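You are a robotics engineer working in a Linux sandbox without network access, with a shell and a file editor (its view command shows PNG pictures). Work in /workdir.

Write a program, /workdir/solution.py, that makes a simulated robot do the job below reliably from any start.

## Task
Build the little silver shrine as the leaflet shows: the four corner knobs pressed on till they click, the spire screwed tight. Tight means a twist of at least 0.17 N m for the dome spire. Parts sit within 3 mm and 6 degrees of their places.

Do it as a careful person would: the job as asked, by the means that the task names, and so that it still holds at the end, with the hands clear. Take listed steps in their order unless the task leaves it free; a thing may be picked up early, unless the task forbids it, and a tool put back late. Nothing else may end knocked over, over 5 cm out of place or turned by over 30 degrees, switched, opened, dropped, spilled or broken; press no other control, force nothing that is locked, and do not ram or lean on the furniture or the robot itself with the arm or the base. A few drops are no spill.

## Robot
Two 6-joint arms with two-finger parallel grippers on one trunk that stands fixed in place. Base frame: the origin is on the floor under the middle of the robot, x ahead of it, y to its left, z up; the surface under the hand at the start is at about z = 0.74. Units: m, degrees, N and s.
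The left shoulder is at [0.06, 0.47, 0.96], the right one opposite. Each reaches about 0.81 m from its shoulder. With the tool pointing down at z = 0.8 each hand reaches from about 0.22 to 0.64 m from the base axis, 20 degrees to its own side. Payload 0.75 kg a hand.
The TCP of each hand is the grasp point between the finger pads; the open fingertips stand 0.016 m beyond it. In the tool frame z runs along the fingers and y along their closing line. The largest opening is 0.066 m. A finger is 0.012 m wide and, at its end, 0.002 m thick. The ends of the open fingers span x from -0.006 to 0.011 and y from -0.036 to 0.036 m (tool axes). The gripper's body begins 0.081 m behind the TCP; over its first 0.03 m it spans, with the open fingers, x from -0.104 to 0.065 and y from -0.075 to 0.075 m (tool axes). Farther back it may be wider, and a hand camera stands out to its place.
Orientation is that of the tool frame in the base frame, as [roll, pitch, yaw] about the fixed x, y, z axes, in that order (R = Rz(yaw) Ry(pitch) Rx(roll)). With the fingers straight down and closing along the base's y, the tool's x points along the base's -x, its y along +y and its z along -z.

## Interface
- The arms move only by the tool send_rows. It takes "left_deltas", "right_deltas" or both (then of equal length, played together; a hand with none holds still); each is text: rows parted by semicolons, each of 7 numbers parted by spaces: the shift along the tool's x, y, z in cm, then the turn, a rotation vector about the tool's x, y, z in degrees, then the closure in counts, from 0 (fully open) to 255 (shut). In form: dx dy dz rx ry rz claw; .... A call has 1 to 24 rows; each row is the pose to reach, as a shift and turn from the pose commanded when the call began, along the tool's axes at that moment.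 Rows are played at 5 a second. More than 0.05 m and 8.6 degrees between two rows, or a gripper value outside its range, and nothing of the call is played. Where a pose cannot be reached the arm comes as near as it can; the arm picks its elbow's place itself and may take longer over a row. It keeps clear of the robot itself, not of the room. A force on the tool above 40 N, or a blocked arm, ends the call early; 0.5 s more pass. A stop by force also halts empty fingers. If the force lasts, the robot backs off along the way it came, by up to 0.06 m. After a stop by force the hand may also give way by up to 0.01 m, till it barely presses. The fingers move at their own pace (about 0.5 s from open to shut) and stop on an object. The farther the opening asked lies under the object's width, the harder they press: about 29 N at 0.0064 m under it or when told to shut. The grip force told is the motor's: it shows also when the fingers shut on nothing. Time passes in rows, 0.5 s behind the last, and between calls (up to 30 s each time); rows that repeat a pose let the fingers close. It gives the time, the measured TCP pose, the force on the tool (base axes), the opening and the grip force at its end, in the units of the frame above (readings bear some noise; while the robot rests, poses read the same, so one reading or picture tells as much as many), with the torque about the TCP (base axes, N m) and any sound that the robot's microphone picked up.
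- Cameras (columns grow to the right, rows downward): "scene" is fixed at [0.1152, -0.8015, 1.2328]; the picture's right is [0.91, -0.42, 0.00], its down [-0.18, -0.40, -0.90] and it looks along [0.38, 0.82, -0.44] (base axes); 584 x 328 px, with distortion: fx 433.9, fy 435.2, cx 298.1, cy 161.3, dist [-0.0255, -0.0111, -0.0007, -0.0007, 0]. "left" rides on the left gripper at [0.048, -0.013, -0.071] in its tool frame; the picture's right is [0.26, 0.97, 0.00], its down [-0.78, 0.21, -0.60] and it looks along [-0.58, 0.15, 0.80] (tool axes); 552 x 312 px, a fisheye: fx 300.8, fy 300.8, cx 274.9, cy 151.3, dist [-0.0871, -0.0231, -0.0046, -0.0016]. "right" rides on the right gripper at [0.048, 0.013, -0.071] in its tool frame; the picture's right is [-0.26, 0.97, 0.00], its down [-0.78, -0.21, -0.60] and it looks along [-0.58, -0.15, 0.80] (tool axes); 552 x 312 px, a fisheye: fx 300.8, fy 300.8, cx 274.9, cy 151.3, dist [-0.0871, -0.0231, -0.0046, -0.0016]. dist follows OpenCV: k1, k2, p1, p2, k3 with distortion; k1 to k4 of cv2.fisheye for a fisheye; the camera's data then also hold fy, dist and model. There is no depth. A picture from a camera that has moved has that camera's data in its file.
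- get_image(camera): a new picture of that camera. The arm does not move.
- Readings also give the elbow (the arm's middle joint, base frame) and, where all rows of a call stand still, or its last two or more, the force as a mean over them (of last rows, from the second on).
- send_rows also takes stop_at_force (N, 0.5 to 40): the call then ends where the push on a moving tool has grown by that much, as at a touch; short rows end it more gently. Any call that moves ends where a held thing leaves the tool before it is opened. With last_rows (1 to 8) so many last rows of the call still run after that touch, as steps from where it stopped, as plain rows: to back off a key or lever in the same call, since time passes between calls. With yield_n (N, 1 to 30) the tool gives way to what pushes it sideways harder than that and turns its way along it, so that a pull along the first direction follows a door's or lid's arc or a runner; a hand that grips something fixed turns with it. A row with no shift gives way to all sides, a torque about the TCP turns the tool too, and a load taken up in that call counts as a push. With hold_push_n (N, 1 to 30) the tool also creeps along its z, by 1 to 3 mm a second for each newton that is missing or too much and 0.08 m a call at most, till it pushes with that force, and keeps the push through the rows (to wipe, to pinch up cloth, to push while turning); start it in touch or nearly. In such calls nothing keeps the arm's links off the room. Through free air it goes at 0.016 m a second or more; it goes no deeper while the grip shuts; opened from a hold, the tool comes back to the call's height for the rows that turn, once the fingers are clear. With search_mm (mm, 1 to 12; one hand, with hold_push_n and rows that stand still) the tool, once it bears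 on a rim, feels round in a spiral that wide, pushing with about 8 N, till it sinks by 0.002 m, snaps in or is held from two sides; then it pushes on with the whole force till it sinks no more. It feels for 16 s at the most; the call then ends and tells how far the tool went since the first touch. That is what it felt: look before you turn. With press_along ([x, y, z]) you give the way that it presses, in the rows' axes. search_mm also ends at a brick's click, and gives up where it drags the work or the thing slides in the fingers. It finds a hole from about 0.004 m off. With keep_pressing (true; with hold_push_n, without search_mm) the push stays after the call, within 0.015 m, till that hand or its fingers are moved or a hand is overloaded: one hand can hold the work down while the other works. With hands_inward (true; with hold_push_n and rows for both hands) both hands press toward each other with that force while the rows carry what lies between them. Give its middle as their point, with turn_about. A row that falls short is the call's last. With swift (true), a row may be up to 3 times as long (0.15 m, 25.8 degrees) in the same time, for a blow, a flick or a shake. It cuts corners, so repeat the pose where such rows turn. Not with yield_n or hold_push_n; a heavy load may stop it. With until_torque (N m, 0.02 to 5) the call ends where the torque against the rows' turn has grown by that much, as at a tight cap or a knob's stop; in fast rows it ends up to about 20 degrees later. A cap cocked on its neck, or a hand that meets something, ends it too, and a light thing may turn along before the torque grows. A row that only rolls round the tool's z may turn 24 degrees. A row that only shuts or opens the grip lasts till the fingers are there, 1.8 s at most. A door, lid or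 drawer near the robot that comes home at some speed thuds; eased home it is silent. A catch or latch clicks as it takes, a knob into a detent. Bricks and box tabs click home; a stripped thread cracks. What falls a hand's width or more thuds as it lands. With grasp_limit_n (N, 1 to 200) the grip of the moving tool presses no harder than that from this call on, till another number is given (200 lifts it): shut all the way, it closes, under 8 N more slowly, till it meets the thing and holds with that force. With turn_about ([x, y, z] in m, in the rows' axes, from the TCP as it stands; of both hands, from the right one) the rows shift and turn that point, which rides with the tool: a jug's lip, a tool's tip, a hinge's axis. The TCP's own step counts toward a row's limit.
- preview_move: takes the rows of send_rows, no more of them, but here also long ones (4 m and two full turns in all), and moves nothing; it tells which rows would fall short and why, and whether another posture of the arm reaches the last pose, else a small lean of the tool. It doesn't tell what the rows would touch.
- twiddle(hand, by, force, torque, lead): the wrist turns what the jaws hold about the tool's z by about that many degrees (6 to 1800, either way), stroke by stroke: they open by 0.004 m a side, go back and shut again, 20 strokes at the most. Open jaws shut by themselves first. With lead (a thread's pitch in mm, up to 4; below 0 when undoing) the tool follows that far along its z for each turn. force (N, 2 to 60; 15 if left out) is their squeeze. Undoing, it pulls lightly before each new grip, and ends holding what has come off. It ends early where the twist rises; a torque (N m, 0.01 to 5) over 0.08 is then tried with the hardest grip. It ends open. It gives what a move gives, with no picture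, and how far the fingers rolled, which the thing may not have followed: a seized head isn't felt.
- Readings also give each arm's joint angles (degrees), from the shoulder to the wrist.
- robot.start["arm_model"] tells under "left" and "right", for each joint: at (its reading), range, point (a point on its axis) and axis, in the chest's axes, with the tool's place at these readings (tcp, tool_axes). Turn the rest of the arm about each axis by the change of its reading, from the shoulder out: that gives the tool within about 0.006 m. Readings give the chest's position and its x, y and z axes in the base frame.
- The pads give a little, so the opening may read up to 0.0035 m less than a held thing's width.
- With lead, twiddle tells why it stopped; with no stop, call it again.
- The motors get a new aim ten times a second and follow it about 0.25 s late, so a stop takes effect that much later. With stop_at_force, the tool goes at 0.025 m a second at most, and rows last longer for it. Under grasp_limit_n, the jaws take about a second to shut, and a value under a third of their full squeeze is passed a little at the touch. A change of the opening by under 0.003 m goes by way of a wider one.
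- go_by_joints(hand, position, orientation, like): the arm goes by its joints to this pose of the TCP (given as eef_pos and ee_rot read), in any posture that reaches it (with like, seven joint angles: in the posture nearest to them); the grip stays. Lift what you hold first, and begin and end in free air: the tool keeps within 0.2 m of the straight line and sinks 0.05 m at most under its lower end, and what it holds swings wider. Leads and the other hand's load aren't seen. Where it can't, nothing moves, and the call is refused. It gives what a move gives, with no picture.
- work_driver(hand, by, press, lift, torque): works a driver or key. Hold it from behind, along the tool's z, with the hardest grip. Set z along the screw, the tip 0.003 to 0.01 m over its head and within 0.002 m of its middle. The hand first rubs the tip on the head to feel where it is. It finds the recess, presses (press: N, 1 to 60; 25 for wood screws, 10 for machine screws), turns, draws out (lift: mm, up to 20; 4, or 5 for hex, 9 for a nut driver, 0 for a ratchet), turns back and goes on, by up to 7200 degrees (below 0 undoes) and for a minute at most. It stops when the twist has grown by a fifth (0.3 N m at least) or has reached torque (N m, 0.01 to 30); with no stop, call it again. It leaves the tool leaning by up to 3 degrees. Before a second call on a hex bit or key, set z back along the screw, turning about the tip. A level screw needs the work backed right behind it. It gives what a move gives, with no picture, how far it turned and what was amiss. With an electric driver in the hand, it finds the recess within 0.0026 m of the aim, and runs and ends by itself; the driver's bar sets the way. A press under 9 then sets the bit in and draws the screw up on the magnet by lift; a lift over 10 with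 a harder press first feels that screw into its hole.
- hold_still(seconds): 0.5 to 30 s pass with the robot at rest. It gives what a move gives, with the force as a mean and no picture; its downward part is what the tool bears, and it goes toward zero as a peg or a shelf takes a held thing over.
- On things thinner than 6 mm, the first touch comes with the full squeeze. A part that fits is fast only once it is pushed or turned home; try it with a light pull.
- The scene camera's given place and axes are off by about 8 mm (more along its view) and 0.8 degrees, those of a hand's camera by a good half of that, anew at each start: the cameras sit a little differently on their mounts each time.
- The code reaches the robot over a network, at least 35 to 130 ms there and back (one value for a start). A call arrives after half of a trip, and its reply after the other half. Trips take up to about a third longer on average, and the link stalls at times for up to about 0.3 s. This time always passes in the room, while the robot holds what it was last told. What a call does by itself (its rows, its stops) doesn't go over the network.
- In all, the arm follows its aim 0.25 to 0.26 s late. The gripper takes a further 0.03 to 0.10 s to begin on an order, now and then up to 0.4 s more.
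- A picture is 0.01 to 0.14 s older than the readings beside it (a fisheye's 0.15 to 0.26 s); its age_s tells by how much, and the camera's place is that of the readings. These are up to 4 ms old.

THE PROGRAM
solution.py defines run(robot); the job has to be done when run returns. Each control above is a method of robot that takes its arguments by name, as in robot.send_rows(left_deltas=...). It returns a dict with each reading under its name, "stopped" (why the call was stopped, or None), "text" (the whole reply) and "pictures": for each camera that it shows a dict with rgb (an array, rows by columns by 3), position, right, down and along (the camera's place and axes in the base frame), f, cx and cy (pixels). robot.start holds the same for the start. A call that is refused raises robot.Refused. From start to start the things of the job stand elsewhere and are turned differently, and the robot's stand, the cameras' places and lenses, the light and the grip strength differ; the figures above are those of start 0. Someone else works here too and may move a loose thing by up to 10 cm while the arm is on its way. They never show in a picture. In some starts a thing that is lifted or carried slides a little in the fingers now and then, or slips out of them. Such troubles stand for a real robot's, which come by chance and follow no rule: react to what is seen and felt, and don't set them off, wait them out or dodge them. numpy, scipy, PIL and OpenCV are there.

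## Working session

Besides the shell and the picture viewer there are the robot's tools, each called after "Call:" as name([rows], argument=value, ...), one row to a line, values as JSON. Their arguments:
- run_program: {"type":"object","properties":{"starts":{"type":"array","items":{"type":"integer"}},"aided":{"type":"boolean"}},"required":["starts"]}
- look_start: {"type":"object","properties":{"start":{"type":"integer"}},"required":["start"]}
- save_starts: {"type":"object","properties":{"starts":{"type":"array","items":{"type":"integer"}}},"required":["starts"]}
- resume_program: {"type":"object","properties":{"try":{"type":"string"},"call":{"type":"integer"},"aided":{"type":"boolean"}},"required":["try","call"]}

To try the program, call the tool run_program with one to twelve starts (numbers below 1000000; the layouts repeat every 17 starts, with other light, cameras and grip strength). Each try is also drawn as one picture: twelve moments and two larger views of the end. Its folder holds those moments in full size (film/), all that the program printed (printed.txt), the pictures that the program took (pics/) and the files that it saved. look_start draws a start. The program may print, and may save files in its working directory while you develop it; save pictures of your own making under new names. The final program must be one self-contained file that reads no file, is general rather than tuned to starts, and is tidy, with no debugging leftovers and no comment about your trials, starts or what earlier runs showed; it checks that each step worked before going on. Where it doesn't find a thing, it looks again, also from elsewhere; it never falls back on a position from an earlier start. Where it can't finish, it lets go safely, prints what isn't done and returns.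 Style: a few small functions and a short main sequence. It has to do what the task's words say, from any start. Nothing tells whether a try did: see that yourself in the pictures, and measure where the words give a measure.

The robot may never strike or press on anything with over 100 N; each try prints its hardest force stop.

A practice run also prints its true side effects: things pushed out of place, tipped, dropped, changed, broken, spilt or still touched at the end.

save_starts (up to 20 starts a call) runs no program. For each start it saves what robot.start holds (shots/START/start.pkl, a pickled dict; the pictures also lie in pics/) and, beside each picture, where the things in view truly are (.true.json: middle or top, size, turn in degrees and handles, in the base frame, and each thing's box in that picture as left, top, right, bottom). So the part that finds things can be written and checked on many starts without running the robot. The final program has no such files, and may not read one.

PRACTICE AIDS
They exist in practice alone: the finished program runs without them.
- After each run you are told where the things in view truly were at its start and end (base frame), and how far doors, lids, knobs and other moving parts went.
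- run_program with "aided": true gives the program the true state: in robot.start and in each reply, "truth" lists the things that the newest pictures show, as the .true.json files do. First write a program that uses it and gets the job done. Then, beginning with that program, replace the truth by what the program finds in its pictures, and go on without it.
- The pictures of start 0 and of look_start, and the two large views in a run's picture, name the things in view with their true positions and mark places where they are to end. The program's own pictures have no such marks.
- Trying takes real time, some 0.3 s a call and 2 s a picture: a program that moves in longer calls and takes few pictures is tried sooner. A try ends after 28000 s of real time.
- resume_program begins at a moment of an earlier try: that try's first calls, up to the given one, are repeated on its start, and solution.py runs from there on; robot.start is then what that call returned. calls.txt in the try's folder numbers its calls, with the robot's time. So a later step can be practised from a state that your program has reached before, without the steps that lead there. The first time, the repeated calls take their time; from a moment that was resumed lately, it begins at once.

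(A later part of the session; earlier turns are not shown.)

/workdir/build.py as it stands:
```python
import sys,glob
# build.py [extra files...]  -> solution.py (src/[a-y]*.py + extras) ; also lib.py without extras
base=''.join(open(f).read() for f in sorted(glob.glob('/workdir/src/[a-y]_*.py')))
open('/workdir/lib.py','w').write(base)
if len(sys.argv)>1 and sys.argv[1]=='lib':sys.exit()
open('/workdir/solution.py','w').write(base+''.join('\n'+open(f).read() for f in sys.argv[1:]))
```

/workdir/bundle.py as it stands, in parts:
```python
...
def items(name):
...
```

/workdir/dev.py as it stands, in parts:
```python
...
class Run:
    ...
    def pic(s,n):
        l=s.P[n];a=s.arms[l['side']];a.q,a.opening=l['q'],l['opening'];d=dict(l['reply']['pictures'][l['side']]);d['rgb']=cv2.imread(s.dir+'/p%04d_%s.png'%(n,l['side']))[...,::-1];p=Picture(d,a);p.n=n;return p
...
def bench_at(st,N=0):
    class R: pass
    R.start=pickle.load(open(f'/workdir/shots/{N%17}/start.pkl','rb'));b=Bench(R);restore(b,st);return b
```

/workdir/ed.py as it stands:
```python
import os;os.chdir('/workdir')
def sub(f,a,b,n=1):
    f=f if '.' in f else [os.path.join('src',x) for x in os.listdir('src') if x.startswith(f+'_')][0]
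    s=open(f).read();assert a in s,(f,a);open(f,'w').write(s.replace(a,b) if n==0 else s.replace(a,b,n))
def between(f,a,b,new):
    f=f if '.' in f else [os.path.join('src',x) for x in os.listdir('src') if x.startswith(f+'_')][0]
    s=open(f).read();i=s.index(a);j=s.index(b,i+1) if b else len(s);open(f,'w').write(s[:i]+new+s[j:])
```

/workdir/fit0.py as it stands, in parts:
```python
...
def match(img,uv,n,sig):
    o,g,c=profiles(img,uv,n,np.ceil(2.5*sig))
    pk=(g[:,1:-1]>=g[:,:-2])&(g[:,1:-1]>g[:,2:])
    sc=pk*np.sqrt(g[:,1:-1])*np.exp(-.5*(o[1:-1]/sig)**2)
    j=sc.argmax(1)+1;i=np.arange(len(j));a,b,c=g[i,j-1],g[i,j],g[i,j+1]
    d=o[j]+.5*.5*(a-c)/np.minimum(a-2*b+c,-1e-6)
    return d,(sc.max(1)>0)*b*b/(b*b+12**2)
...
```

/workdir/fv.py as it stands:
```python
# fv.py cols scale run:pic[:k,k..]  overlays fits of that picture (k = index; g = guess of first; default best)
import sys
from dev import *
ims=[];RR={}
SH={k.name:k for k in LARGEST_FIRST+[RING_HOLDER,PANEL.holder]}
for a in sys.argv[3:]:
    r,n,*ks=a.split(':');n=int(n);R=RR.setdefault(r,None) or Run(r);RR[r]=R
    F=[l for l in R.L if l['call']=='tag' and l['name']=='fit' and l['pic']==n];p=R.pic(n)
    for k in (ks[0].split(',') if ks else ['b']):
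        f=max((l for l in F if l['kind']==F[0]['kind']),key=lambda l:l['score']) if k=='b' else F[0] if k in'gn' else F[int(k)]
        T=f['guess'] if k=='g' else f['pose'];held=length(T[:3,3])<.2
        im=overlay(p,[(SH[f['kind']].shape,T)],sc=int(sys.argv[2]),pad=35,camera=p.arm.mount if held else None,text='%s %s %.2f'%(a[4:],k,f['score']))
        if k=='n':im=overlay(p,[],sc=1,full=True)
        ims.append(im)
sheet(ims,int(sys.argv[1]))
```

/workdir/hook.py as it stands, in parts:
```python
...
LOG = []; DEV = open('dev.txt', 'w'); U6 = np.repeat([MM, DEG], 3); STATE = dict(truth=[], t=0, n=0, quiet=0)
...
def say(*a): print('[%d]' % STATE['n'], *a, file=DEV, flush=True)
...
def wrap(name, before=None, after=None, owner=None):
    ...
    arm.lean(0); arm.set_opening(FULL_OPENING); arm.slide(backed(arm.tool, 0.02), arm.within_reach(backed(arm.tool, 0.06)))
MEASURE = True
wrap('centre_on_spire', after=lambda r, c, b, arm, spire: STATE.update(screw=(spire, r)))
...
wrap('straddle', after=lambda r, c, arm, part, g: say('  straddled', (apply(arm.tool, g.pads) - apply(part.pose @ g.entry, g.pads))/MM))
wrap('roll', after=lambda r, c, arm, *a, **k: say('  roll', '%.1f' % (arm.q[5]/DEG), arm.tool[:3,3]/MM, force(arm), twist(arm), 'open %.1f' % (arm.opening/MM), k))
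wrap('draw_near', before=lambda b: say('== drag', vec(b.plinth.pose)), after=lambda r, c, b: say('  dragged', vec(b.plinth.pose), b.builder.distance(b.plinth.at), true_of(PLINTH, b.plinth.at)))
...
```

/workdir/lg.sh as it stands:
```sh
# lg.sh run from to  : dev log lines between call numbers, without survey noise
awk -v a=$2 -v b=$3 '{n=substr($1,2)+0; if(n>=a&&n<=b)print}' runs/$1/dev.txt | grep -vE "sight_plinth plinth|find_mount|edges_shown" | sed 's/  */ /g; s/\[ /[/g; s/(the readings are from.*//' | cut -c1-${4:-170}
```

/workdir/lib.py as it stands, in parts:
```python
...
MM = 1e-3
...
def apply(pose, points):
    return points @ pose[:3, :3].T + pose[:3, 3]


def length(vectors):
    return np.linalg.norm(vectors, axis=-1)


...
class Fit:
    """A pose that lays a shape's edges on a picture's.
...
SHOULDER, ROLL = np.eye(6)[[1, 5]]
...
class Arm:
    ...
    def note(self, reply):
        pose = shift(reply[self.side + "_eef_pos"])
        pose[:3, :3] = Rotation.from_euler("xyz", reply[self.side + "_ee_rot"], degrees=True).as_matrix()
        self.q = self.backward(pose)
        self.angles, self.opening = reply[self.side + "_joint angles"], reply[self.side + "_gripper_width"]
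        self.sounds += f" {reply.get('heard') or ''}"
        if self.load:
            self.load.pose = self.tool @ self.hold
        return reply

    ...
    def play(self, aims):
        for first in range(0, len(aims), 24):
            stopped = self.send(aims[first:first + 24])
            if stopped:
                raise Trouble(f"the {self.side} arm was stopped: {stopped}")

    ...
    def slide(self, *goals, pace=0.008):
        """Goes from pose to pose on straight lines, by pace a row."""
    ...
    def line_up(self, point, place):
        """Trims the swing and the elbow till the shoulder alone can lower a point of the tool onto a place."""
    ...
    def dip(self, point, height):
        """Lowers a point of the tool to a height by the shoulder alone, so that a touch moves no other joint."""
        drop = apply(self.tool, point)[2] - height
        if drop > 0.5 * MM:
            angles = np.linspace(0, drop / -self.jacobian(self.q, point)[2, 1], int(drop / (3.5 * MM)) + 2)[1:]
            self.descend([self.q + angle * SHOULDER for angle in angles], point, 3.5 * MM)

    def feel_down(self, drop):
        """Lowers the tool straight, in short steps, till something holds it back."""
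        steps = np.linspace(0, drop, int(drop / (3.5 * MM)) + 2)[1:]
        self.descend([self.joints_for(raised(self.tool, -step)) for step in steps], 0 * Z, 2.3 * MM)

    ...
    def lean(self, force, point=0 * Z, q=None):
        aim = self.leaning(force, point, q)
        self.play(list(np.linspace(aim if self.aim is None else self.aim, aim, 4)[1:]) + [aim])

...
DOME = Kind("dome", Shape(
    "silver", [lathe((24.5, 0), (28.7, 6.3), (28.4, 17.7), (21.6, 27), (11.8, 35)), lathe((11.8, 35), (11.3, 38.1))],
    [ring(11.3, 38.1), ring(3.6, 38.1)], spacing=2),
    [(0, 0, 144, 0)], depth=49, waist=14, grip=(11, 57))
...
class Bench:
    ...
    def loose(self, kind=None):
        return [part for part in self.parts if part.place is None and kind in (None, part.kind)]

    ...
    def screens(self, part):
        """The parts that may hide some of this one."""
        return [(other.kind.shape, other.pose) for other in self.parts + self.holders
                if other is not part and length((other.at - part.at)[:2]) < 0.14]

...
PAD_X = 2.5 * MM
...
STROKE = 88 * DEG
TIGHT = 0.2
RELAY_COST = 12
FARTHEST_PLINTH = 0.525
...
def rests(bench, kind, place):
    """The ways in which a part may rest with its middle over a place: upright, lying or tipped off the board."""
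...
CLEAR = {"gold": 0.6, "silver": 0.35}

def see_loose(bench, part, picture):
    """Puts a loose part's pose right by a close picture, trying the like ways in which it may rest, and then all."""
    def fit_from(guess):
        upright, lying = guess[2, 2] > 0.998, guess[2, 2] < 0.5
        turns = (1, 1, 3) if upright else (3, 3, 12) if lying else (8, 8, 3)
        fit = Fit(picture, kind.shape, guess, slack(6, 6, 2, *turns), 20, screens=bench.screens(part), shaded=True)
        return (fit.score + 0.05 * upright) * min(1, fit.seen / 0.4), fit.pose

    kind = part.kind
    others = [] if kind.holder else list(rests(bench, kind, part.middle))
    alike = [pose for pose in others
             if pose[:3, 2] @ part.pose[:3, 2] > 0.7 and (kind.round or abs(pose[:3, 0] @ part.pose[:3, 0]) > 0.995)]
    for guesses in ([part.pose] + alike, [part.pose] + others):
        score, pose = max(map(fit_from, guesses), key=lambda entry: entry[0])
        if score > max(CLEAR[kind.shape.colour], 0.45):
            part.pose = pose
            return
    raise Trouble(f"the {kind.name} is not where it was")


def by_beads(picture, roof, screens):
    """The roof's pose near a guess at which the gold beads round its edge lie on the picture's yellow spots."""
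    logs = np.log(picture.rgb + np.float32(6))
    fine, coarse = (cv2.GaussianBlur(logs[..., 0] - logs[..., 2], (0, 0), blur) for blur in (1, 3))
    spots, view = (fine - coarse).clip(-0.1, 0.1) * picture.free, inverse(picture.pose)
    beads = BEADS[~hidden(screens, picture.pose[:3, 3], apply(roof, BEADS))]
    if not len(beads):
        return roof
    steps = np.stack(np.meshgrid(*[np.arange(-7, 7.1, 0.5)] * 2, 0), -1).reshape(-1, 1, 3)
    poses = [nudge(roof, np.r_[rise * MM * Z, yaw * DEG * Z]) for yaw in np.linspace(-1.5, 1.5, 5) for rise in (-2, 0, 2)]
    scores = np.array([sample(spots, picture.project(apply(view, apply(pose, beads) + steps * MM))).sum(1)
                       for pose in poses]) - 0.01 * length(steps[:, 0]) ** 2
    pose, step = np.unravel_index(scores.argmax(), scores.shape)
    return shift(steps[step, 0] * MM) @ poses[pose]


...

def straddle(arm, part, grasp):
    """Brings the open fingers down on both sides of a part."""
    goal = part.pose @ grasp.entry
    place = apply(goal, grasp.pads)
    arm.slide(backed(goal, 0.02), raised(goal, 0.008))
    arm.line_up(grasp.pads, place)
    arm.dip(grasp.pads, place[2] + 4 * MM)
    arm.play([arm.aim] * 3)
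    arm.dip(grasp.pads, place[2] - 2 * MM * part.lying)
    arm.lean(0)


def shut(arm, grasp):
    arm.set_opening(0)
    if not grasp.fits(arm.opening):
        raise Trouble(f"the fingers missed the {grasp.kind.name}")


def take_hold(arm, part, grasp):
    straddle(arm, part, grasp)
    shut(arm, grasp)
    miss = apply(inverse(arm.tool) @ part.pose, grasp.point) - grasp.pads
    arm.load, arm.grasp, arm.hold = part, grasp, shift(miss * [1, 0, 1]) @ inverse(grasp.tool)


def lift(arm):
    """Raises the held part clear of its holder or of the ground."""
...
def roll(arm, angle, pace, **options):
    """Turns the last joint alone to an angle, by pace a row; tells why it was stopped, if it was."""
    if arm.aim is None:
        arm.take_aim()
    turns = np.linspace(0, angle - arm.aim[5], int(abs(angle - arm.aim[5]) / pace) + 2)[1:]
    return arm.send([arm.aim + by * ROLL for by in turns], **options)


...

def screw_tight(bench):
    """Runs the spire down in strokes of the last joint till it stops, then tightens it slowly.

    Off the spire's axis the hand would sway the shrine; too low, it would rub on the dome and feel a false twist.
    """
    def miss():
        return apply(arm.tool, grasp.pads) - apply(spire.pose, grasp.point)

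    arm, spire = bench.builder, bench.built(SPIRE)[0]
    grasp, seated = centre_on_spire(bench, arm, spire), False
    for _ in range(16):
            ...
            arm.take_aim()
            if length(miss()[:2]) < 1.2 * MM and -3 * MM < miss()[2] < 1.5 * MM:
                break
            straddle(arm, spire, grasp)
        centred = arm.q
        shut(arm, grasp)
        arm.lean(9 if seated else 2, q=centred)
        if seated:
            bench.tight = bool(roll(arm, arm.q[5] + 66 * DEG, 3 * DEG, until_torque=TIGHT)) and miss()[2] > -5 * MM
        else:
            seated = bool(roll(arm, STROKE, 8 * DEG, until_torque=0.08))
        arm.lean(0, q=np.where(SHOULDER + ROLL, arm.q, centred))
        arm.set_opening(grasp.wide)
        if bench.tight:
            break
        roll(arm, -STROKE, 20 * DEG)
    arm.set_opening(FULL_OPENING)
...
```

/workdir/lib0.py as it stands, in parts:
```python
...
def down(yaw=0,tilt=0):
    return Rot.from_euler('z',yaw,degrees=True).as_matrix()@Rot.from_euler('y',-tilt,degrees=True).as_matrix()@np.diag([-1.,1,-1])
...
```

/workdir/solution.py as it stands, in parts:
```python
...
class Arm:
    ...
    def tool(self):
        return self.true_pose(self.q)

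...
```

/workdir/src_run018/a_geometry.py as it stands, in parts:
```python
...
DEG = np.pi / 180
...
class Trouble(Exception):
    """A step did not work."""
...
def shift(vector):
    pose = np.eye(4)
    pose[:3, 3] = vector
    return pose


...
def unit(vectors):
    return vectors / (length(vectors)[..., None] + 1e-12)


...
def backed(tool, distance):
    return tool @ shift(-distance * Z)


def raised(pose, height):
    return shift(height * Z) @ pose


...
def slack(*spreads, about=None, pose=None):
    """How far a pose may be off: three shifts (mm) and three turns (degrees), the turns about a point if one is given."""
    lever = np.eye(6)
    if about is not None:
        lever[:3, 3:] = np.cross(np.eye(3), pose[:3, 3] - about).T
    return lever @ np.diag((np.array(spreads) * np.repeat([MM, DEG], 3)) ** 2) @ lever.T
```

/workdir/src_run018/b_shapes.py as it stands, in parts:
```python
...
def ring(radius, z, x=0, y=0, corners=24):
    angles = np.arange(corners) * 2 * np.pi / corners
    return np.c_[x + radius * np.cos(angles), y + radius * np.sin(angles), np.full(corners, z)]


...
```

```bash
cd /workdir && export OMP_NUM_THREADS=1; bash lg.sh 020_start33 600 630 170; cat > c3.py <<'E'
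from dev import *
import sys
R=Run(sys.argv[1]);a,b=int(sys.argv[2]),int(sys.argv[3]);nm=sys.argv[4]
for l in R.L:
    if l['call'] in('send_rows','go_by_joints','get_image') and a<=l['n']<=b:
        r=l['reply'];side='left' if 'left_deltas' in l['args'] or 'left' in (l['args'].get('hand'),l['args'].get('camera')) else 'right';arm=R.arms[side];arm.note(r) if 'right_eef_pos' in r else 0
        T=arm.tool;print(l['n'],l['call'][:4],side[0],(apply(T,[PAD_X,0,.0135])/MM).round(1),'y',T[:3,1].round(2),'z',T[:3,2].round(2),'F',r.get(side+'_contact_force'),'o %.1f'%(arm.opening/MM),r.get('stopped') or '',r.get('heard') or '',sorted([(t['centre'],t['tilt']) for t in r.get('truth',[]) if nm in t['name']],key=lambda c:length(np.array(c[0])-T[:3,3]))[:1])
E
python3 c3.py 020_start33 603 624 knob; python3 fv.py 2 2 020_start33:608:n,b 2>&1 | tail -1; ls runs/020_start33/p06[0-2]*
```

```text
[602] see_base roof 0.51 0.46 [0.63 -1.29 1.24 0.43 -0.04 1.33]
[602] see_base roof 0.45 0.46 [0.5 0.32 -1.66 0.11 -0.43 -0.01]
[602] see_built corner knob 0.98 0.66 [-1.26 -0.51 -0.4 0.15 -0.24 0.03]
[602] seated [0.407, -0.231, 0.895] TRUE [0.408, -0.228, 0.895] y-24.0 t0 TRUE [0.407, -0.162, 0.771] y136.0 t0
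[602] == corner knob right onto roof from [292. -405. 740.] to [339. -166. 881.] cost 9.4 skew 0 lean 0/0 t=861 cpu 1
[605] fit_from corner knob 0.98 1.00 [-1.84 -0.49 -0.21 0.15 0.03 -0.1 ]
[605] fit_from corner knob 0.98 1.00 [-1.84 -0.49 -0.21 0.15 0.03 -0.1 ]
[605] loose [0.29, -0.406, 0.753] TRUE [0.295, -0.401, 0.753] y180.0 t0
[618] straddled [5.29 2.76 5.41]
[619] shut 11.8 [6.44 2.22 6.28 0.21 -0.02 0.48] [-0.4 -3.9 5.2]
[620] # send_rows stopped in row 4 (right hand): the held thing left the tool; the commanded pose is now the measured one ['heard: thud, thud, thud']
[620] !! in lean Trouble('the right arm was stopped: stopped in row 4 (right hand): the held thing left the tool; the commanded pose is now the measured one')
[620] LET GO
603 send r [ 292.8 -403.2  797.7] y [-0.  1.  0.] z [ 0.01  0.   -1.  ] F [-1.8, 0.5, -0.7] o 31.7   [([0.295, -0.401, 0.753], 0)]
604 go_b r [ 293.  -403.6  797.8] y [-0.  1.  0.] z [ 0.01  0.   -1.  ] F [-3.1, -0.5, 0.1] o 31.7   [([0.295, -0.401, 0.753], 0)]
605 get_ r [ 293.  -403.6  797.8] y [-0.  1.  0.] z [ 0.01  0.   -1.  ] F None o 31.7   [([0.295, -0.401, 0.753], 0)]
606 send r [ 292.3 -404.5  760.2] y [0.   1.   0.01] z [ 0.01  0.01 -1.  ] F [-1.6, -0.3, -0.4] o 31.7   [([0.295, -0.401, 0.753], 0)]
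607 send r [ 299.8 -403.6  762.6] y [0.   1.   0.01] z [ 0.02  0.01 -1.  ] F [-3.2, -1.4, -0.8] o 31.7   [([0.295, -0.401, 0.753], 0)]
608 send r [ 300.3 -403.3  762.7] y [0.   1.   0.01] z [ 0.03  0.01 -1.  ] F [1.0, 0.8, -1.2] o 31.7   [([0.295, -0.401, 0.753], 0)]
609 send r [ 300.2 -403.1  762.8] y [0.   1.   0.01] z [ 0.03  0.01 -1.  ] F [-0.3, -1.0, -1.0] o 31.7   [([0.295, -0.401, 0.753], 0)]
610 send r [ 300.2 -403.1  762.8] y [-0.    1.    0.01] z [ 0.03  0.01 -1.  ] F [0.7, -0.4, -0.3] o 31.7   [([0.295, -0.401, 0.753], 0)]
611 send r [ 300.  -401.2  762.7] y [-0.01  1.    0.01] z [ 0.03  0.01 -1.  ] F [0.0, -0.3, -0.7] o 31.7   [([0.295, -0.401, 0.753], 0)]
612 send r [ 299.2 -401.5  761.4] y [-0.01  1.    0.01] z [ 0.02  0.01 -1.  ] F [-1.9, -0.4, 1.8] o 31.7   [([0.295, -0.401, 0.753], 0)]
613 send r [ 297.7 -401.9  758.4] y [-0.01  1.    0.01] z [ 0.01  0.01 -1.  ] F [-1.7, -0.8, 3.5] o 31.7   [([0.295, -0.401, 0.753], 0)]
614 send r [ 295.2 -402.8  756.1] y [-0.01  1.    0.01] z [ 0.    0.01 -1.  ] F [-4.5, -1.5, 3.0] o 31.5   [([0.295, -0.401, 0.753], 0)]
615 send r [ 295.3 -402.8  756.1] y [-0.01  1.    0.01] z [-0.    0.01 -1.  ] F [-4.9, -2.0, 3.3] o 31.8   [([0.295, -0.401, 0.753], 0)]
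616 send r [ 295.4 -402.8  755.9] y [-0.01  1.    0.01] z [-0.    0.01 -1.  ] F [-4.6, -2.2, 14.8] o 31.9   [([0.295, -0.401, 0.753], 0)]
617 send r [ 295.5 -402.9  755.6] y [-0.01  1.    0.  ] z [-0.  0. -1.] F [-7.5, -2.4, 24.4] o 31.8   [([0.295, -0.401, 0.753], 0)]
618 send r [ 295.5 -402.8  756.2] y [-0.01  1.    0.01] z [-0.    0.01 -1.  ] F [-2.7, -1.5, 3.9] o 31.7   [([0.295, -0.401, 0.753], 0)]
619 send r [ 296.6 -403.3  757.1] y [-0.01  1.    0.01] z [-0.    0.01 -1.  ] F [-0.4, -3.9, 5.2] o 11.8   [([0.294, -0.399, 0.753], 0)]
620 send r [ 297.5 -402.9  757.3] y [-0.01  1.    0.01] z [ 0.    0.01 -1.  ] F [1.3, 0.5, -0.8] o 0.2 stopped in row 4 (right hand): the held thing left the tool; the commanded pose is now the measured one thud, thud, thud [([0.408, -0.228, 0.895], 0)]
621 go_b r [ 297.4 -402.7  757.4] y [-0.01  1.    0.01] z [ 0.    0.01 -1.  ] F [-0.1, 0.6, -2.7] o 0.2   [([0.408, -0.228, 0.895], 0)]
622 send r [ 297.6 -402.5  757.5] y [-0.01  1.    0.01] z [ 0.    0.01 -1.  ] F [-1.0, 1.0, -1.5] o 12.0   [([0.408, -0.228, 0.895], 0)]
623 send r [ 298.8 -403.3  802.5] y [-0.    1.    0.01] z [ 0.    0.01 -1.  ] F [4.4, 1.3, -2.4] o 12.0   [([0.408, -0.228, 0.895], 0)]
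624 send r [ 259.4 -329.3  999.8] y [ 0.91  0.42 -0.  ] z [-0. -0. -1.] F [-0.5, -1.6, -1.8] o 65.9   [([0.408, -0.228, 0.895], 0)]
KeyError: 608
runs/020_start33/p0602_right.png
runs/020_start33/p0605_right.png
runs/020_start33/p0626_right.png
runs/020_start33/p0629_right.png
```

```bash
cd /workdir && export OMP_NUM_THREADS=1; cat > c4.py <<'E'
import glob,re,collections
S=collections.defaultdict(list)
for f in sorted(glob.glob('runs/01[6-9]*/dev.txt')+glob.glob('runs/020*/dev.txt')):
    k=None
    for l in open(f):
        m=re.match(r'\[\d+\] == (.*?) (left|right) ',l)
        if m:k=m.group(1)
        elif '==' in l:k=l.split('==')[1].split()[0]
        m=re.search(r'shut ([\d.]+) \[(.*?)\]',l)
        if m:S[k].append((float(m.group(1)),[float(x) for x in m.group(2).split()][2],f[5:16],l.split()[0]))
import numpy as np
for k,v in S.items():
    v.sort();print(k,len(v),np.percentile([x[0] for x in v],[0,2,10,50,90,100]),v[:4])
v=S['corner knob'];print(sorted([(round(x[1],1),x[0]) for x in v])[-15:])
E
python3 c4.py; grep -n "^FINGER\|def finger_corners" -A4 src/c_vision.py | head -20; bash lg.sh 020_start24 420 440; python3 c3.py 020_start24 428 438 roof;  bash lg.sh 020_start29 800 820; python3 c3.py 020_start29 808 819 spire
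```

```text
lotus seat 29 [39.8   39.856 39.98  40.5   40.92  41.2  ] [(39.8, 0.81, '018_start43', '[68]'), (39.9, 1.4, '016_start6/', '[81]'), (39.9, 1.62, '018_start34', '[70]'), (40.0, -2.05, '018_start45', '[110]')]
arched panel 30 [2.3   2.358 2.5   2.7   2.9   3.   ] [(2.3, -0.37, '020_start19', '[137]'), (2.4, -0.74, '020_start29', '[136]'), (2.5, -1.87, '016_start14', '[91]'), (2.5, -1.36, '016_start4/', '[211]')]
side railing 56 [2.2 2.2 2.3 2.5 2.8 6.6] [(2.2, -4.56, '020_start19', '[176]'), (2.2, -2.44, '018_start44', '[137]'), (2.2, -0.24, '016_start5/', '[149]'), (2.2, -0.02, '020_start33', '[215]')]
pillar 112 [13.   13.1  13.2  13.5  13.79 14.  ] [(13.0, -0.69, '016_start16', '[239]'), (13.1, -0.48, '016_start7/', '[176]'), (13.1, -0.1, '016_start14', '[215]'), (13.1, 0.96, '016_start14', '[186]')]
roof 48 [49.5   49.594 49.7   51.1   51.4   51.7  ] [(49.5, -0.1, '016_start14', '[302]'), (49.6, 0.5, '020_start32', '[429]'), (49.7, -1.93, '018_start47', '[366]'), (49.7, -1.48, '016_start16', '[434]')]
corner knob 122 [11.8   13.742 14.2   14.6   14.9   15.2  ] [(11.8, 6.28, '020_start33', '[619]'), (13.2, 6.08, '016_start16', '[556]'), (13.7, -0.91, '016_start15', '[515]'), (13.8, 6.43, '016_start12', '[631]')]
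regrip 68 [13.7   13.834 14.2   14.5   14.9   15.1  ] [(13.7, -3.17, '016_start3/', '[826]'), (13.8, -0.87, '016_start2/', '[769]'), (13.9, -4.56, '016_start3/', '[556]'), (14.1, -0.87, '018_start35', '[829]')]
dome 26 [53.8  53.85 54.   54.6  55.9  56.1 ] [(53.8, -2.27, '018_start34', '[682]'), (53.9, 0.65, '016_start12', '[681]'), (54.0, -0.07, '020_start32', '[621]'), (54.0, -0.04, '020_start20', '[676]')]
spire 33 [22.7   22.828 23.1   23.6   24.    24.1  ] [(22.7, -0.67, '020_start32', '[667]'), (22.9, -1.3, '018_start21', '[669]'), (22.9, -1.03, '018_start45', '[692]'), (23.1, -1.41, '016_start16', '[624]')]
screw 12 [22.7  22.7  22.74 23.55 23.99 24.  ] [(22.7, -1.73, '018_start21', '[710]'), (22.7, -0.26, '018_start44', '[667]'), (23.1, -0.92, '018_start45', '[723]'), (23.1, -0.55, '016_start3/', '[687]')]
drag 5 [7.6   7.608 7.64  7.8   7.98  8.1  ] [(7.6, -0.13, '020_start32', '[93]'), (7.7, -0.27, '020_start23', '[99]'), (7.8, -0.78, '018_start21', '[62]'), (7.8, -0.39, '016_start6/', '[65]')]
[(1.4, 14.7), (1.4, 14.7), (1.4, 14.8), (1.4, 14.9), (1.5, 14.3), (1.8, 14.7), (2.0, 14.6), (2.1, 14.5), (2.3, 14.2), (2.8, 14.8), (3.2, 14.9), (3.8, 14.0), (6.1, 13.2), (6.3, 11.8), (6.4, 13.8)]
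13:FINGER = np.array([[16, -1.8, 8.1, 0.1, 1.9], [-32, -19.2, 17.6, 4.9, 23], [-62, -30, 28, 5, 42]])
14-
15-
16:def finger_corners(opening, side, sections=FINGER):
17-    return np.array([[x * MM, side * (opening / 2 + y * MM), z * MM]
18-                     for z, *rest in sections for x in rest[:2] for y in rest[2:]])
19-
20-
[421] fit_from roof 0.43 0.70 [-0.32 2.1 2.04 -2.04 -0.04 -0.28]
[421] fit_from roof 0.43 0.70 [-0.32 2.1 2.04 -2.04 -0.04 -0.28]
[421] fit_from roof 0.83 0.70 [-0.3 4.65 2.4 0.72 -0.65 -2.54]
[421] loose [0.392, 0.147, 0.787] TRUE [0.395, 0.147, 0.784] y-41.0 t6
[431] straddled [1.06 0.09 1.04]
[432] shut 51.3 [1.48 -0.33 1.12 0.48 0.09 -0.25] [0. 0.1 -0.6]
[434] lifted [2. 0.45 21.24 0.74 0.03 -0.11]
[435] fit_from roof 0.75 0.61 [-0.04 0.13 -0.28 -0.44 -0.59 -0.19]
[435] held at [2.85 0.03 10.76] open 51.3
[436] # send_rows stopped in row 8 (left hand): the held thing left the tool; the commanded pose is now the measured one []
[436] !! in carry_out Trouble('the left arm was stopped: stopped in row 8 (left hand): the held thing left the tool; the commanded pose is now the measured one')
[436] LET GO
428 send l [393.2 144.1 766.9] y [ 0.98 -0.18  0.02] z [-0.02 -0.24 -0.97] F [-5.3, 4.1, 1.5] o 65.9   [([0.395, 0.147, 0.784], 6)]
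429 send l [393.3 143.9 766.9] y [ 0.98 -0.18  0.02] z [-0.02 -0.24 -0.97] F [-5.0, 3.2, 2.9] o 65.9   [([0.395, 0.147, 0.784], 6)]
430 send l [393.1 144.6 764.3] y [ 0.98 -0.18  0.02] z [-0.02 -0.23 -0.97] F [-3.4, 2.7, 2.8] o 65.9   [([0.395, 0.147, 0.784], 6)]
431 send l [393.1 144.5 764.7] y [ 0.98 -0.18  0.02] z [-0.02 -0.23 -0.97] F [0.8, 0.0, -0.9] o 65.9   [([0.395, 0.147, 0.784], 6)]
432 send l [393.5 144.2 764.8] y [ 0.98 -0.18  0.02] z [-0.02 -0.24 -0.97] F [0.0, 0.1, -0.6] o 51.3   [([0.397, 0.146, 0.784], 6)]
433 send l [393.5 144.1 765. ] y [ 0.98 -0.18  0.02] z [-0.02 -0.24 -0.97] F [0.3, -0.3, 0.1] o 51.3   [([0.397, 0.146, 0.784], 6)]
434 send l [394.  144.7 786. ] y [ 0.98 -0.18  0.02] z [-0.02 -0.23 -0.97] F [2.1, -1.9, -4.5] o 51.3   [([0.397, 0.147, 0.805], 6)]
435 get_ l [394.  144.7 786. ] y [ 0.98 -0.18  0.02] z [-0.02 -0.23 -0.97] F None o 51.3   [([0.397, 0.147, 0.805], 6)]
436 send l [385.5  18.8 844.2] y [ 0.97  0.23 -0.04] z [-0.01 -0.13 -0.99] F [7.8, -9.3, -1.3] o 0.0 stopped in row 8 (left hand): the held thing left the tool; the commanded pose is now the measured one  [([0.399, 0.148, 0.784], 6)]
437 go_b l [385.9  20.8 845. ] y [ 0.97  0.23 -0.04] z [-0.01 -0.14 -0.99] F [-5.9, 6.6, -2.5] o 0.0   [([0.399, 0.148, 0.784], 6)]
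438 send l [386.9  20.1 849.1] y [ 0.97  0.23 -0.04] z [-0.01 -0.14 -0.99] F [-5.9, 6.7, -0.8] o 12.0   [([0.399, 0.148, 0.784], 6)]
[802] fit_from spire 0.90 1.00 [0.44 -1.3 -2.13 0.5 0.17 0.03]
[802] fit_from spire 0.90 1.00 [0.44 -1.3 -2.13 0.5 0.17 0.03]
[802] loose [0.33, 0.123, 0.775] TRUE [0.332, 0.123, 0.777] y159.0 t0
[814] straddled [0.9 -1.47 -3.14]
[815] shut 24.0 [0.96 -1.1 -3.03 0.1 -0.71 -0.06] [3.5 11.2 -0.6]
[817] heave [1.35 1.57 20.94 -1.21 0.31 -0.41] [1.1 4.3 -1.6] open 19.0
[817] !! in lift Trouble('the spire slipped out')
[817] LET GO
808 send r [332.  124.8 767. ] y [ 0.71 -0.7  -0.01] z [ 0.3   0.31 -0.9 ] F [4.0, 9.4, -1.1] o 41.0   [([0.332, 0.123, 0.777], 0)]
809 send r [332.3 124.  764.7] y [ 0.71 -0.71 -0.01] z [ 0.3   0.31 -0.9 ] F [-2.5, -6.8, 3.4] o 41.0   [([0.332, 0.123, 0.777], 0)]
810 send r [332.2 123.8 764.3] y [ 0.71 -0.71 -0.  ] z [ 0.3   0.31 -0.9 ] F [-1.0, -1.5, 2.9] o 41.0   [([0.332, 0.123, 0.777], 0)]
811 send r [332. 124. 764.] y [ 0.71 -0.71 -0.  ] z [ 0.3   0.31 -0.9 ] F [0.4, -2.3, 3.1] o 41.0   [([0.332, 0.123, 0.777], 0)]
812 send r [332.1 124.1 761.7] y [ 0.71 -0.71 -0.01] z [ 0.3   0.31 -0.9 ] F [1.6, 3.3, 3.0] o 41.0   [([0.332, 0.123, 0.777], 0)]
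813 send r [331.  121.1 755.9] y [ 0.71 -0.71  0.  ] z [ 0.29  0.29 -0.91] F [-4.8, -11.9, 2.3] o 41.0   [([0.332, 0.123, 0.777], 0)]
814 send r [330.9 121.6 756.1] y [ 0.71 -0.71 -0.  ] z [ 0.29  0.3  -0.91] F [-0.4, -1.4, -1.3] o 41.0   [([0.332, 0.123, 0.777], 0)]
815 send r [331.1 122.  756.3] y [ 0.71 -0.71 -0.  ] z [ 0.3   0.3  -0.91] F [3.5, 11.2, -0.6] o 24.0   [([0.333, 0.122, 0.777], 0)]
816 send r [331.  122.2 756.5] y [ 0.71 -0.71 -0.  ] z [ 0.3   0.3  -0.91] F [-0.8, -1.1, -0.5] o 24.0   [([0.333, 0.122, 0.777], 0)]
817 send r [332.4 123.9 777.4] y [ 0.7  -0.71  0.01] z [ 0.29  0.28 -0.92] F [1.1, 4.3, -1.6] o 19.0   [([0.335, 0.124, 0.785], 1)]
818 send r [332.6 123.  778.6] y [ 0.7  -0.71  0.01] z [ 0.29  0.27 -0.92] F [-3.5, -10.2, -0.6] o 31.3   [([0.335, 0.123, 0.777], 0)]
819 send r [320.5 111.5 822. ] y [ 0.7  -0.72  0.01] z [ 0.3   0.27 -0.92] F [3.8, 7.6, -0.6] o 31.3   [([0.335, 0.123, 0.777], 0)]
```

```bash
cd /workdir && for s in 17 20 23 24 26 29 31 32; do echo "-- $s"; grep -E "until_torque|step [0-9]|pop|crack" runs/020_start$s/dev.txt | tail -n 19 | sed 's/  */ /g; s/\[ /[/g' | awk '/step/{printf "%s|%s|%s|%s ", $5,$7,$9,$12; next} {print substr($0,1,150)}' | tail -n 5; echo; done
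```

```text
-- 17
[856] roll 87.5 [377.28 -172.78 957.86] [-2.4 -2.1 1. ] [0.2 0.02 0.02] open 23.1 {'until_torque': 0.08}
[863] roll 87.6 [377.97 -172.38 957.45] [1.1 1. 8.8] [0.01 0.14 0.04] open 23.4 {'until_torque': 0.08}
[870] roll -54.0 [377.77 -172.58 957.76] [-2.7 -3. 0.8] [0.22 -0.11 -0.15] open 23.7 {'until_torque': 0.08}
[878] roll -75.5 [378.37 -172.68 957.85] [-3.2 -2.8 0.1] [0.28 -0.23 -0.06] open 24.0 {'until_torque': 0.2}
0.1|0.89|0.17|[40.0] 0.7|1.29|0.25|[39.0] 1.8|1.19|0.25|[39.0] 2.8|1.21|0.23|[39.0] 3.8|1.21|0.23|[38.0] 4.7|1.24|0.21|[38.0] 5.6|1.35|0.27|[37.0] 6.5|1.46|0.26|[37.0] 7.7|1.33|0.29|[36.0] 8.5|1.44|0.28|[36.0] 9.7|1.25|0.29|[35.0] 10.6|1.34|0.29|[34.0] 11.4|1.57|0.31|[34.0] 
-- 20
[858] roll 87.5 [448.17 -150.5 956.64] [-1.3 -1.6 5.4] [0.08 -0.11 0.03] open 23.8 {'until_torque': 0.08}
[865] roll 87.5 [447.87 -150.3 956.74] [-8.7 -8. 1.1] [0.31 -0.33 0.02] open 23.9 {'until_torque': 0.08}
[872] roll -51.6 [447.67 -150.4 956.24] [2.5 2.8 3.4] [-0.15 0.17 -0.1 ] open 24.0 {'until_torque': 0.08}
[905] roll -63.0 [447.86 -151.12 955.51] [2. 1.5 3. ] [-0.19 0.12 -0.1 ] open 23.1 {'until_torque': 0.2}
0.2|0.92|0.18|[118.0] 1.1|1.04|0.25|[118.0] 2.0|1.10|0.28|[117.0] 2.8|1.30|0.27|[116.0] 3.7|1.41|0.28|[115.0] 5.0|1.12|0.26|[114.0] 6.0|1.17|0.25|[113.0] 6.7|1.38|0.28|[113.0] 7.9|1.19|0.31|[112.0] 
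-- 23
[827] roll -53.9 [463.74 -190.59 952.16] [0.6 1.5 0.2] [-0.11 0.14 0.02] open 22.9 {'until_torque': 0.2}
[847] # send_rows stopped in row 16 (right hand): the torque grew by the amount asked; the commanded pose is now the measured one ['heard: pop, pop']
[847] roll -45.0 [463.68 -193.93 955.09] [1.2 1.2 1.5] [-0.13 0.1 0.07] open 22.3 {'until_torque': 0.2}
0.5|0.52|0.13|[-39.0] 1.0|1.04|0.18|[-39.0] 2.4|0.66|0.18|[-39.0] 3.2|0.82|0.16|[-40.0] 4.0|1.10|0.25|[-40.0] 5.1|1.02|0.25|[-40.0] 6.2|0.89|0.26|[-41.0] 7.0|1.04|0.20|[-41.0] 8.1|0.95|0.25|[-42.0] 8.9|1.20|0.28|[-43.0] 9.9|1.20|0.25|[-43.0] 10.9|1.20|0.29|[-43.0] [881] # send_rows None ['heard: pop']
12.0|1.08|0.19|[-43.0] 12.9|1.20|0.27|[-44.0] 
-- 24
[974] roll 87.5 [370.67 -228.68 958.6 ] [-3.2 -1.9 2.2] [0.17 -0.19 0.02] open 23.4 {'until_torque': 0.08}
[981] roll -55.9 [370.96 -228.18 958.67] [-1.6 -0.9 0.8] [-0.01 -0.07 -0.12] open 23.3 {'until_torque': 0.08}
[989] # send_rows stopped in row 22 (right hand): the torque grew by the amount asked; the commanded pose is now the measured one ['heard: pop, pop, p
[989] roll -26.6 [370.16 -229.41 958.08] [-1.3 -0.6 2.8] [0.05 -0.06 0.05] open 22.4 {'until_torque': 0.2}
0.7|0.33|0.10|[-13.0] 1.7|0.25|0.05|[-13.0] 2.4|0.56|0.05|[-13.0] 3.6|0.38|0.06|[-13.0] 5.2|-0.16|-0.06|[-13.0] 6.1|-0.10|0.02|[-13.0] 6.7|0.32|0.07|[-13.0] 7.5|0.54|0.09|[-13.0] 8.4|0.57|0.13|[-13.0] 9.3|0.69|0.15|[-13.0] 10.2|0.78|0.15|[-13.0] 11.2|0.81|0.21|[-13.0] 12.3|0.73|0.18|[-13.0] 13.0|0.98|0.21|[-14.0] 
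-- 26
[828] roll 87.4 [441.94 -94.94 953.43] [-0.4 -0.6 5. ] [0. -0.09 0.05] open 23.2 {'until_torque': 0.08}
[856] roll 87.5 [443.05 -94.92 955.86] [-1.8 -1.7 6.8] [-0.06 -0.04 0.02] open 23.6 {'until_torque': 0.08}
[863] roll -32.9 [442.84 -94.73 955.64] [4.6 4.5 3.9] [-0.12 0.07 -0.09] open 24.1 {'until_torque': 0.08}
[898] roll -74.0 [441.54 -95.25 953.06] [-4.9 -5. 0.5] [0.04 -0.03 -0.06] open 23.2 {'until_torque': 0.2}
0.8|-0.10|-0.05|[-151.0] 1.6|0.06|0.04|[-151.0] 2.5|0.17|0.02|[-151.0] 3.3|0.40|0.04|[-151.0] 4.9|-0.21|-0.09|[-151.0] 5.6|0.10|-0.03|[-151.0] 6.5|0.22|0.03|[-151.0] 7.1|0.59|0.06|[-151.0] 8.2|0.50|0.10|[-152.0] 9.3|0.41|0.14|[-152.0] 10.1|0.61|0.12|[-152.0] 10.9|0.82|0.19|[-152.0] 11.8|0.90|0.23|[-152.0] 12.6|1.09|0.22|[-153.0] 
-- 29
[1033] roll -44.7 [441.17 -137.76 955.92] [-3.1 -2.7 -0.8] [0.22 -0.28 -0.09] open 23.8 {'until_torque': 0.08}
[1041] roll -51.7 [440.44 -137.97 952.46] [-1.1 0.8 0.1] [-0.09 -0.17 0.01] open 22.6 {'until_torque': 0.2}
[1058] # send_rows stopped in row 5 (right hand): the torque grew by the amount asked; the commanded pose is now the measured one ['heard: pop']
[1058] roll -77.9 [440.65 -138.44 955.65] [0.1 -0.1 0.3] [-0.04 -0.13 0.02] open 23.7 {'until_torque': 0.2}
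0.6|0.41|0.14|[41.0] 1.5|0.55|0.11|[41.0] 2.3|0.74|0.13|[40.0] 3.2|0.82|0.16|[40.0] 4.2|0.81|0.10|[40.0] 5.3|0.71|0.13|[40.0] 6.1|0.95|0.13|[40.0] 7.3|0.75|0.19|[40.0] 8.3|0.73|0.20|[39.0] 9.1|0.93|0.17|[39.0] 10.3|0.72|0.20|[39.0] 11.2|0.77|0.19|[39.0] 12.2|0.78|0.17|[38.0] 13.1|0.89|0.17|[38.0] 
-- 31
[964] roll 87.5 [489.02 -178.66 956.12] [-6.3 -5.6 2.1] [0.24 -0.33 0.03] open 23.7 {'until_torque': 0.08}
[971] roll -28.5 [489.12 -178.67 954.82] [7.2 5.7 4.7] [-0.12 0.19 -0.2 ] open 23.8 {'until_torque': 0.08}
[979] roll -72.0 [489.3 -178.68 952.52] [1. 0.4 1.7] [-0.11 0.04 -0.05] open 22.7 {'until_torque': 0.2}
[1004] roll -70.6 [488. -178.88 952.82] [-0.5 -1.1 0.1] [0. 0.08 -0.12] open 22.9 {'until_torque': 0.2}
0.5|0.51|0.09|[-21.0] 1.6|0.38|0.15|[-22.0] 2.6|0.39|0.12|[-22.0] 3.6|0.40|0.09|[-22.0] 4.5|0.51|0.05|[-22.0] 5.6|0.37|0.09|[-22.0] 6.6|0.38|0.12|[-22.0] 7.6|0.39|0.07|[-22.0] 8.7|0.31|0.07|[-22.0] 9.8|0.18|0.04|[-22.0] 10.4|0.59|0.07|[-22.0] 11.6|0.40|0.03|[-22.0] 12.6|0.41|0.08|[-22.0] 13.7|0.31|0.07|[-22.0] 
-- 32
[812] roll 87.4 [457.56 -201.03 958.95] [-3. -0.7 4.1] [0.03 0.12 0.02] open 23.3 {'until_torque': 0.08}
[819] roll 87.6 [457.96 -200.93 958.55] [0.6 -0.2 6.7] [-0.08 0.12 0.04] open 23.9 {'until_torque': 0.08}
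[826] roll -33.3 [457.96 -201.23 958.86] [-3.9 -4.3 0.4] [0.21 -0.21 -0.13] open 24.0 {'until_torque': 0.08}
[834] roll -73.7 [458.45 -201.85 958.52] [-4.5 -2.9 0.7] [0.21 -0.36 -0.02] open 22.8 {'until_torque': 0.2}
0.4|0.61|0.11|[-84.0] 1.5|0.54|0.13|[-84.0] 2.5|0.48|0.08|[-84.0] 3.8|0.17|0.04|[-84.0] 4.5|0.46|0.02|[-84.0] 5.8|0.16|0.03|[-84.0] 6.5|0.47|0.02|[-84.0] 7.7|0.31|0.06|[-84.0] 8.5|0.49|0.02|[-84.0] 9.8|0.18|0.01|[-84.0] 10.4|0.57|0.04|[-84.0] 11.4|0.56|0.12|[-84.0] 12.4|0.60|0.13|[-85.0] 13.2|0.79|0.17|[-85.0] 
```

```bash
cd /workdir && cp -r src src_run020 && cat > e1.py <<'E'
from ed import *
between('k','def see_loose','def by_beads','''def see_loose(bench, part, picture):
    """Puts a loose part's pose right by a close picture, trying the like ways in which it may rest, and then all.

    Silver mirrors what is around it; so at last it is sought by its edges alone.
    """
    def fit_from(guess, reach):
        upright, lying = guess[2, 2] > 0.998, guess[2, 2] < 0.5
        turns = (1, 1, 3) if upright else (3, 3, 12) if lying else (8, 8, 3)
        fit = Fit(picture, kind.shape, guess, slack(6, 6, 2, *turns), reach, screens=bench.screens(part), shaded=True)
        return (fit.score + 0.05 * upright) * min(1, fit.seen / 0.4), fit.pose

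    kind = part.kind
    others = [] if kind.holder else list(rests(bench, kind, part.middle))
    alike = [pose for pose in others
             if pose[:3, 2] @ part.pose[:3, 2] > 0.7 and (kind.round or abs(pose[:3, 0] @ part.pose[:3, 0]) > 0.995)]
    searches = [([part.pose] + alike, 20), ([part.pose] + others, 20)]
    if kind.shape.colour == "silver":
        steps = [0 * Z, *ring(3 * MM, 0, corners=6), *ring(6 * MM, 0, corners=10)]
        searches.append(([shift(step) @ pose for pose in [part.pose] + alike for step in steps], 0))
    for guesses, reach in searches:
        score, pose = max((fit_from(guess, reach) for guess in guesses), key=lambda entry: entry[0])
        if score > max(CLEAR[kind.shape.colour], 0.45 if reach else 0.5):
            part.pose = pose
            return
    raise Trouble(f"the {kind.name} is not where it was")


''')
between('k','def straddle','def shut','''def straddle(arm, part, grasp):
    """Brings the open fingers down on both sides of a part; gives how far above their place they stay.

    They come on the shoulder's arc. Where a finger lands on something, they go aside and straight down.
    """
    def height():
        return apply(arm.tool, grasp.pads)[2] - place[2]

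    goal = part.pose @ grasp.entry
    place = apply(goal, grasp.pads)
    arm.slide(backed(goal, 0.02), raised(goal, 0.008))
    arm.line_up(grasp.pads, place)
    arm.dip(grasp.pads, place[2] + 4 * MM)
    arm.play([arm.aim] * 3)
    arm.dip(grasp.pads, place[2] - 2 * MM * part.lying)
    arm.lean(0)
    onward = unit((place - apply(arm.tool, grasp.pads)) * [1, 1, 0])
    for beyond in (0, 2.5 * MM):
        if height() > 4 * MM:
            arm.slide(shift(beyond * onward + (height() + 2 * MM) * Z) @ goal)
            arm.feel_down(height())
            arm.lean(0)
    return height()


''')
sub('k','''    straddle(arm, part, grasp)
    shut(arm, grasp)
    miss =''','''    if straddle(arm, part, grasp) > 5 * MM and not part.lying:
        raise Trouble(f"something is in the way of the fingers at the {part.kind.name}")
    shut(arm, grasp)
    miss =''')
sub('k','''def screw_tight(bench):
    """Runs the spire down in strokes of the last joint till it stops, then tightens it slowly.
''','''def tighten(arm):
    """Turns the held spire on in small steps, till the twist at rest has stayed above the one needed; tells whether it has."""
    excess = 0
    while excess < TIGHT and arm.q[5] < STROKE:
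        arm.play([arm.aim + (1 if arm.twist > 0.7 * TIGHT else 2.5) * DEG * ROLL] * 3)
        excess = max(0, excess + arm.twist - TIGHT - WRIST_FRICTION)
    return excess >= TIGHT


def screw_tight(bench):
    """Runs the spire down in strokes of the last joint till it stops, then tightens it.
''')
sub('k','''bool(roll(arm, arm.q[5] + 66 * DEG, 3 * DEG, until_torque=TIGHT)) and miss()[2] > -5 * MM''','tighten(arm)')
sub('h','TIGHT = 0.2\n','TIGHT, WRIST_FRICTION = 0.17, 0.04\n')
sub('d','''        self.sounds += f" {reply.get('heard') or ''}"''','''        self.twist = reply[self.side + "_wrist_torque"][2]
        self.sounds += f" {reply.get('heard') or ''}"''')
E
python3 e1.py; grep -n "def ring" -A5 src/b_shapes.py; grep -n "def unit" -A3 src/a_geometry.py; python3 build.py lib; sed -i 's/^R=Run.*020_start19.*/&/' c2.py; cat > c5.py <<'E'
from dev import *
R=Run('020_start19')
for n in (622,690,758):
    st=[l for l in R.L if l['call']=='tag' and 'state' in l and l['n']<=n][-1]['state'];b=bench_at(st);part=b.loose(DOME)[0];p=R.pic(n)
    t=time.process_time();see_loose(b,part,p);print(apply(part.pose,.019*Z)/MM,part.pose[:3,2],time.process_time()-t)
E
OMP_NUM_THREADS=1 python3 c5.py
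```

```text
4:def ring(radius, z, x=0, y=0, corners=24):
5-    angles = np.arange(corners) * 2 * np.pi / corners
6-    return np.c_[x + radius * np.cos(angles), y + radius * np.sin(angles), np.full(corners, z)]
7-
8-
9-def rectangle(half_x, half_y, z, x=0, y=0):
55:def unit(vectors):
56-    return vectors / (length(vectors)[..., None] + 1e-12)
57-
58-
[327.74 182.71 769.78] [0.   0.43 0.9 ] 2.9228702170000003
[328.13 183.17 769.51] [-0.    0.43  0.9 ] 2.2410078049999997
[327.8  183.02 769.39] [0.   0.43 0.9 ] 2.1664083749999987
```

```bash
cd /workdir && cat > e2.py <<'E'
from ed import *
between('k','def tighten','def screw_tight','''def tighten(arm):
    """Turns the held spire on in small steps, till its twist at rest has stayed high enough; tells whether it has."""
    excess = 0
    while arm.q[5] < STROKE:
        arm.play([arm.aim + (1 if arm.twist > 0.7 * TIGHT else 2.5) * DEG * ROLL] * 3)
        excess = max(0, excess + arm.twist - WRIST_FRICTION - TIGHT)
        if excess > 0.2:
            return True
    return False


''')
s=open('hook.py').read()
s=s.replace('MEASURE = True','MEASURE = False')
s=s.replace("wrap('roll',","wrap('tighten', before=lambda arm: len(LOG), after=lambda r, c, arm: say('  tighten', r, '%.1f' % (arm.q[5]/DEG), arm.tool[:3,3]/MM, ' '.join('%.0f' % (100 * l['reply'][arm.side + '_wrist_torque'][2]) for l in LOG[c:] if 'reply' in l)))\nwrap('roll',")
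open('hook.py','w').write(s)
E
python3 e2.py; python3 build.py hook.py; python3 -c "import ast;ast.parse(open('solution.py').read())"
```

```text
(no output)
```

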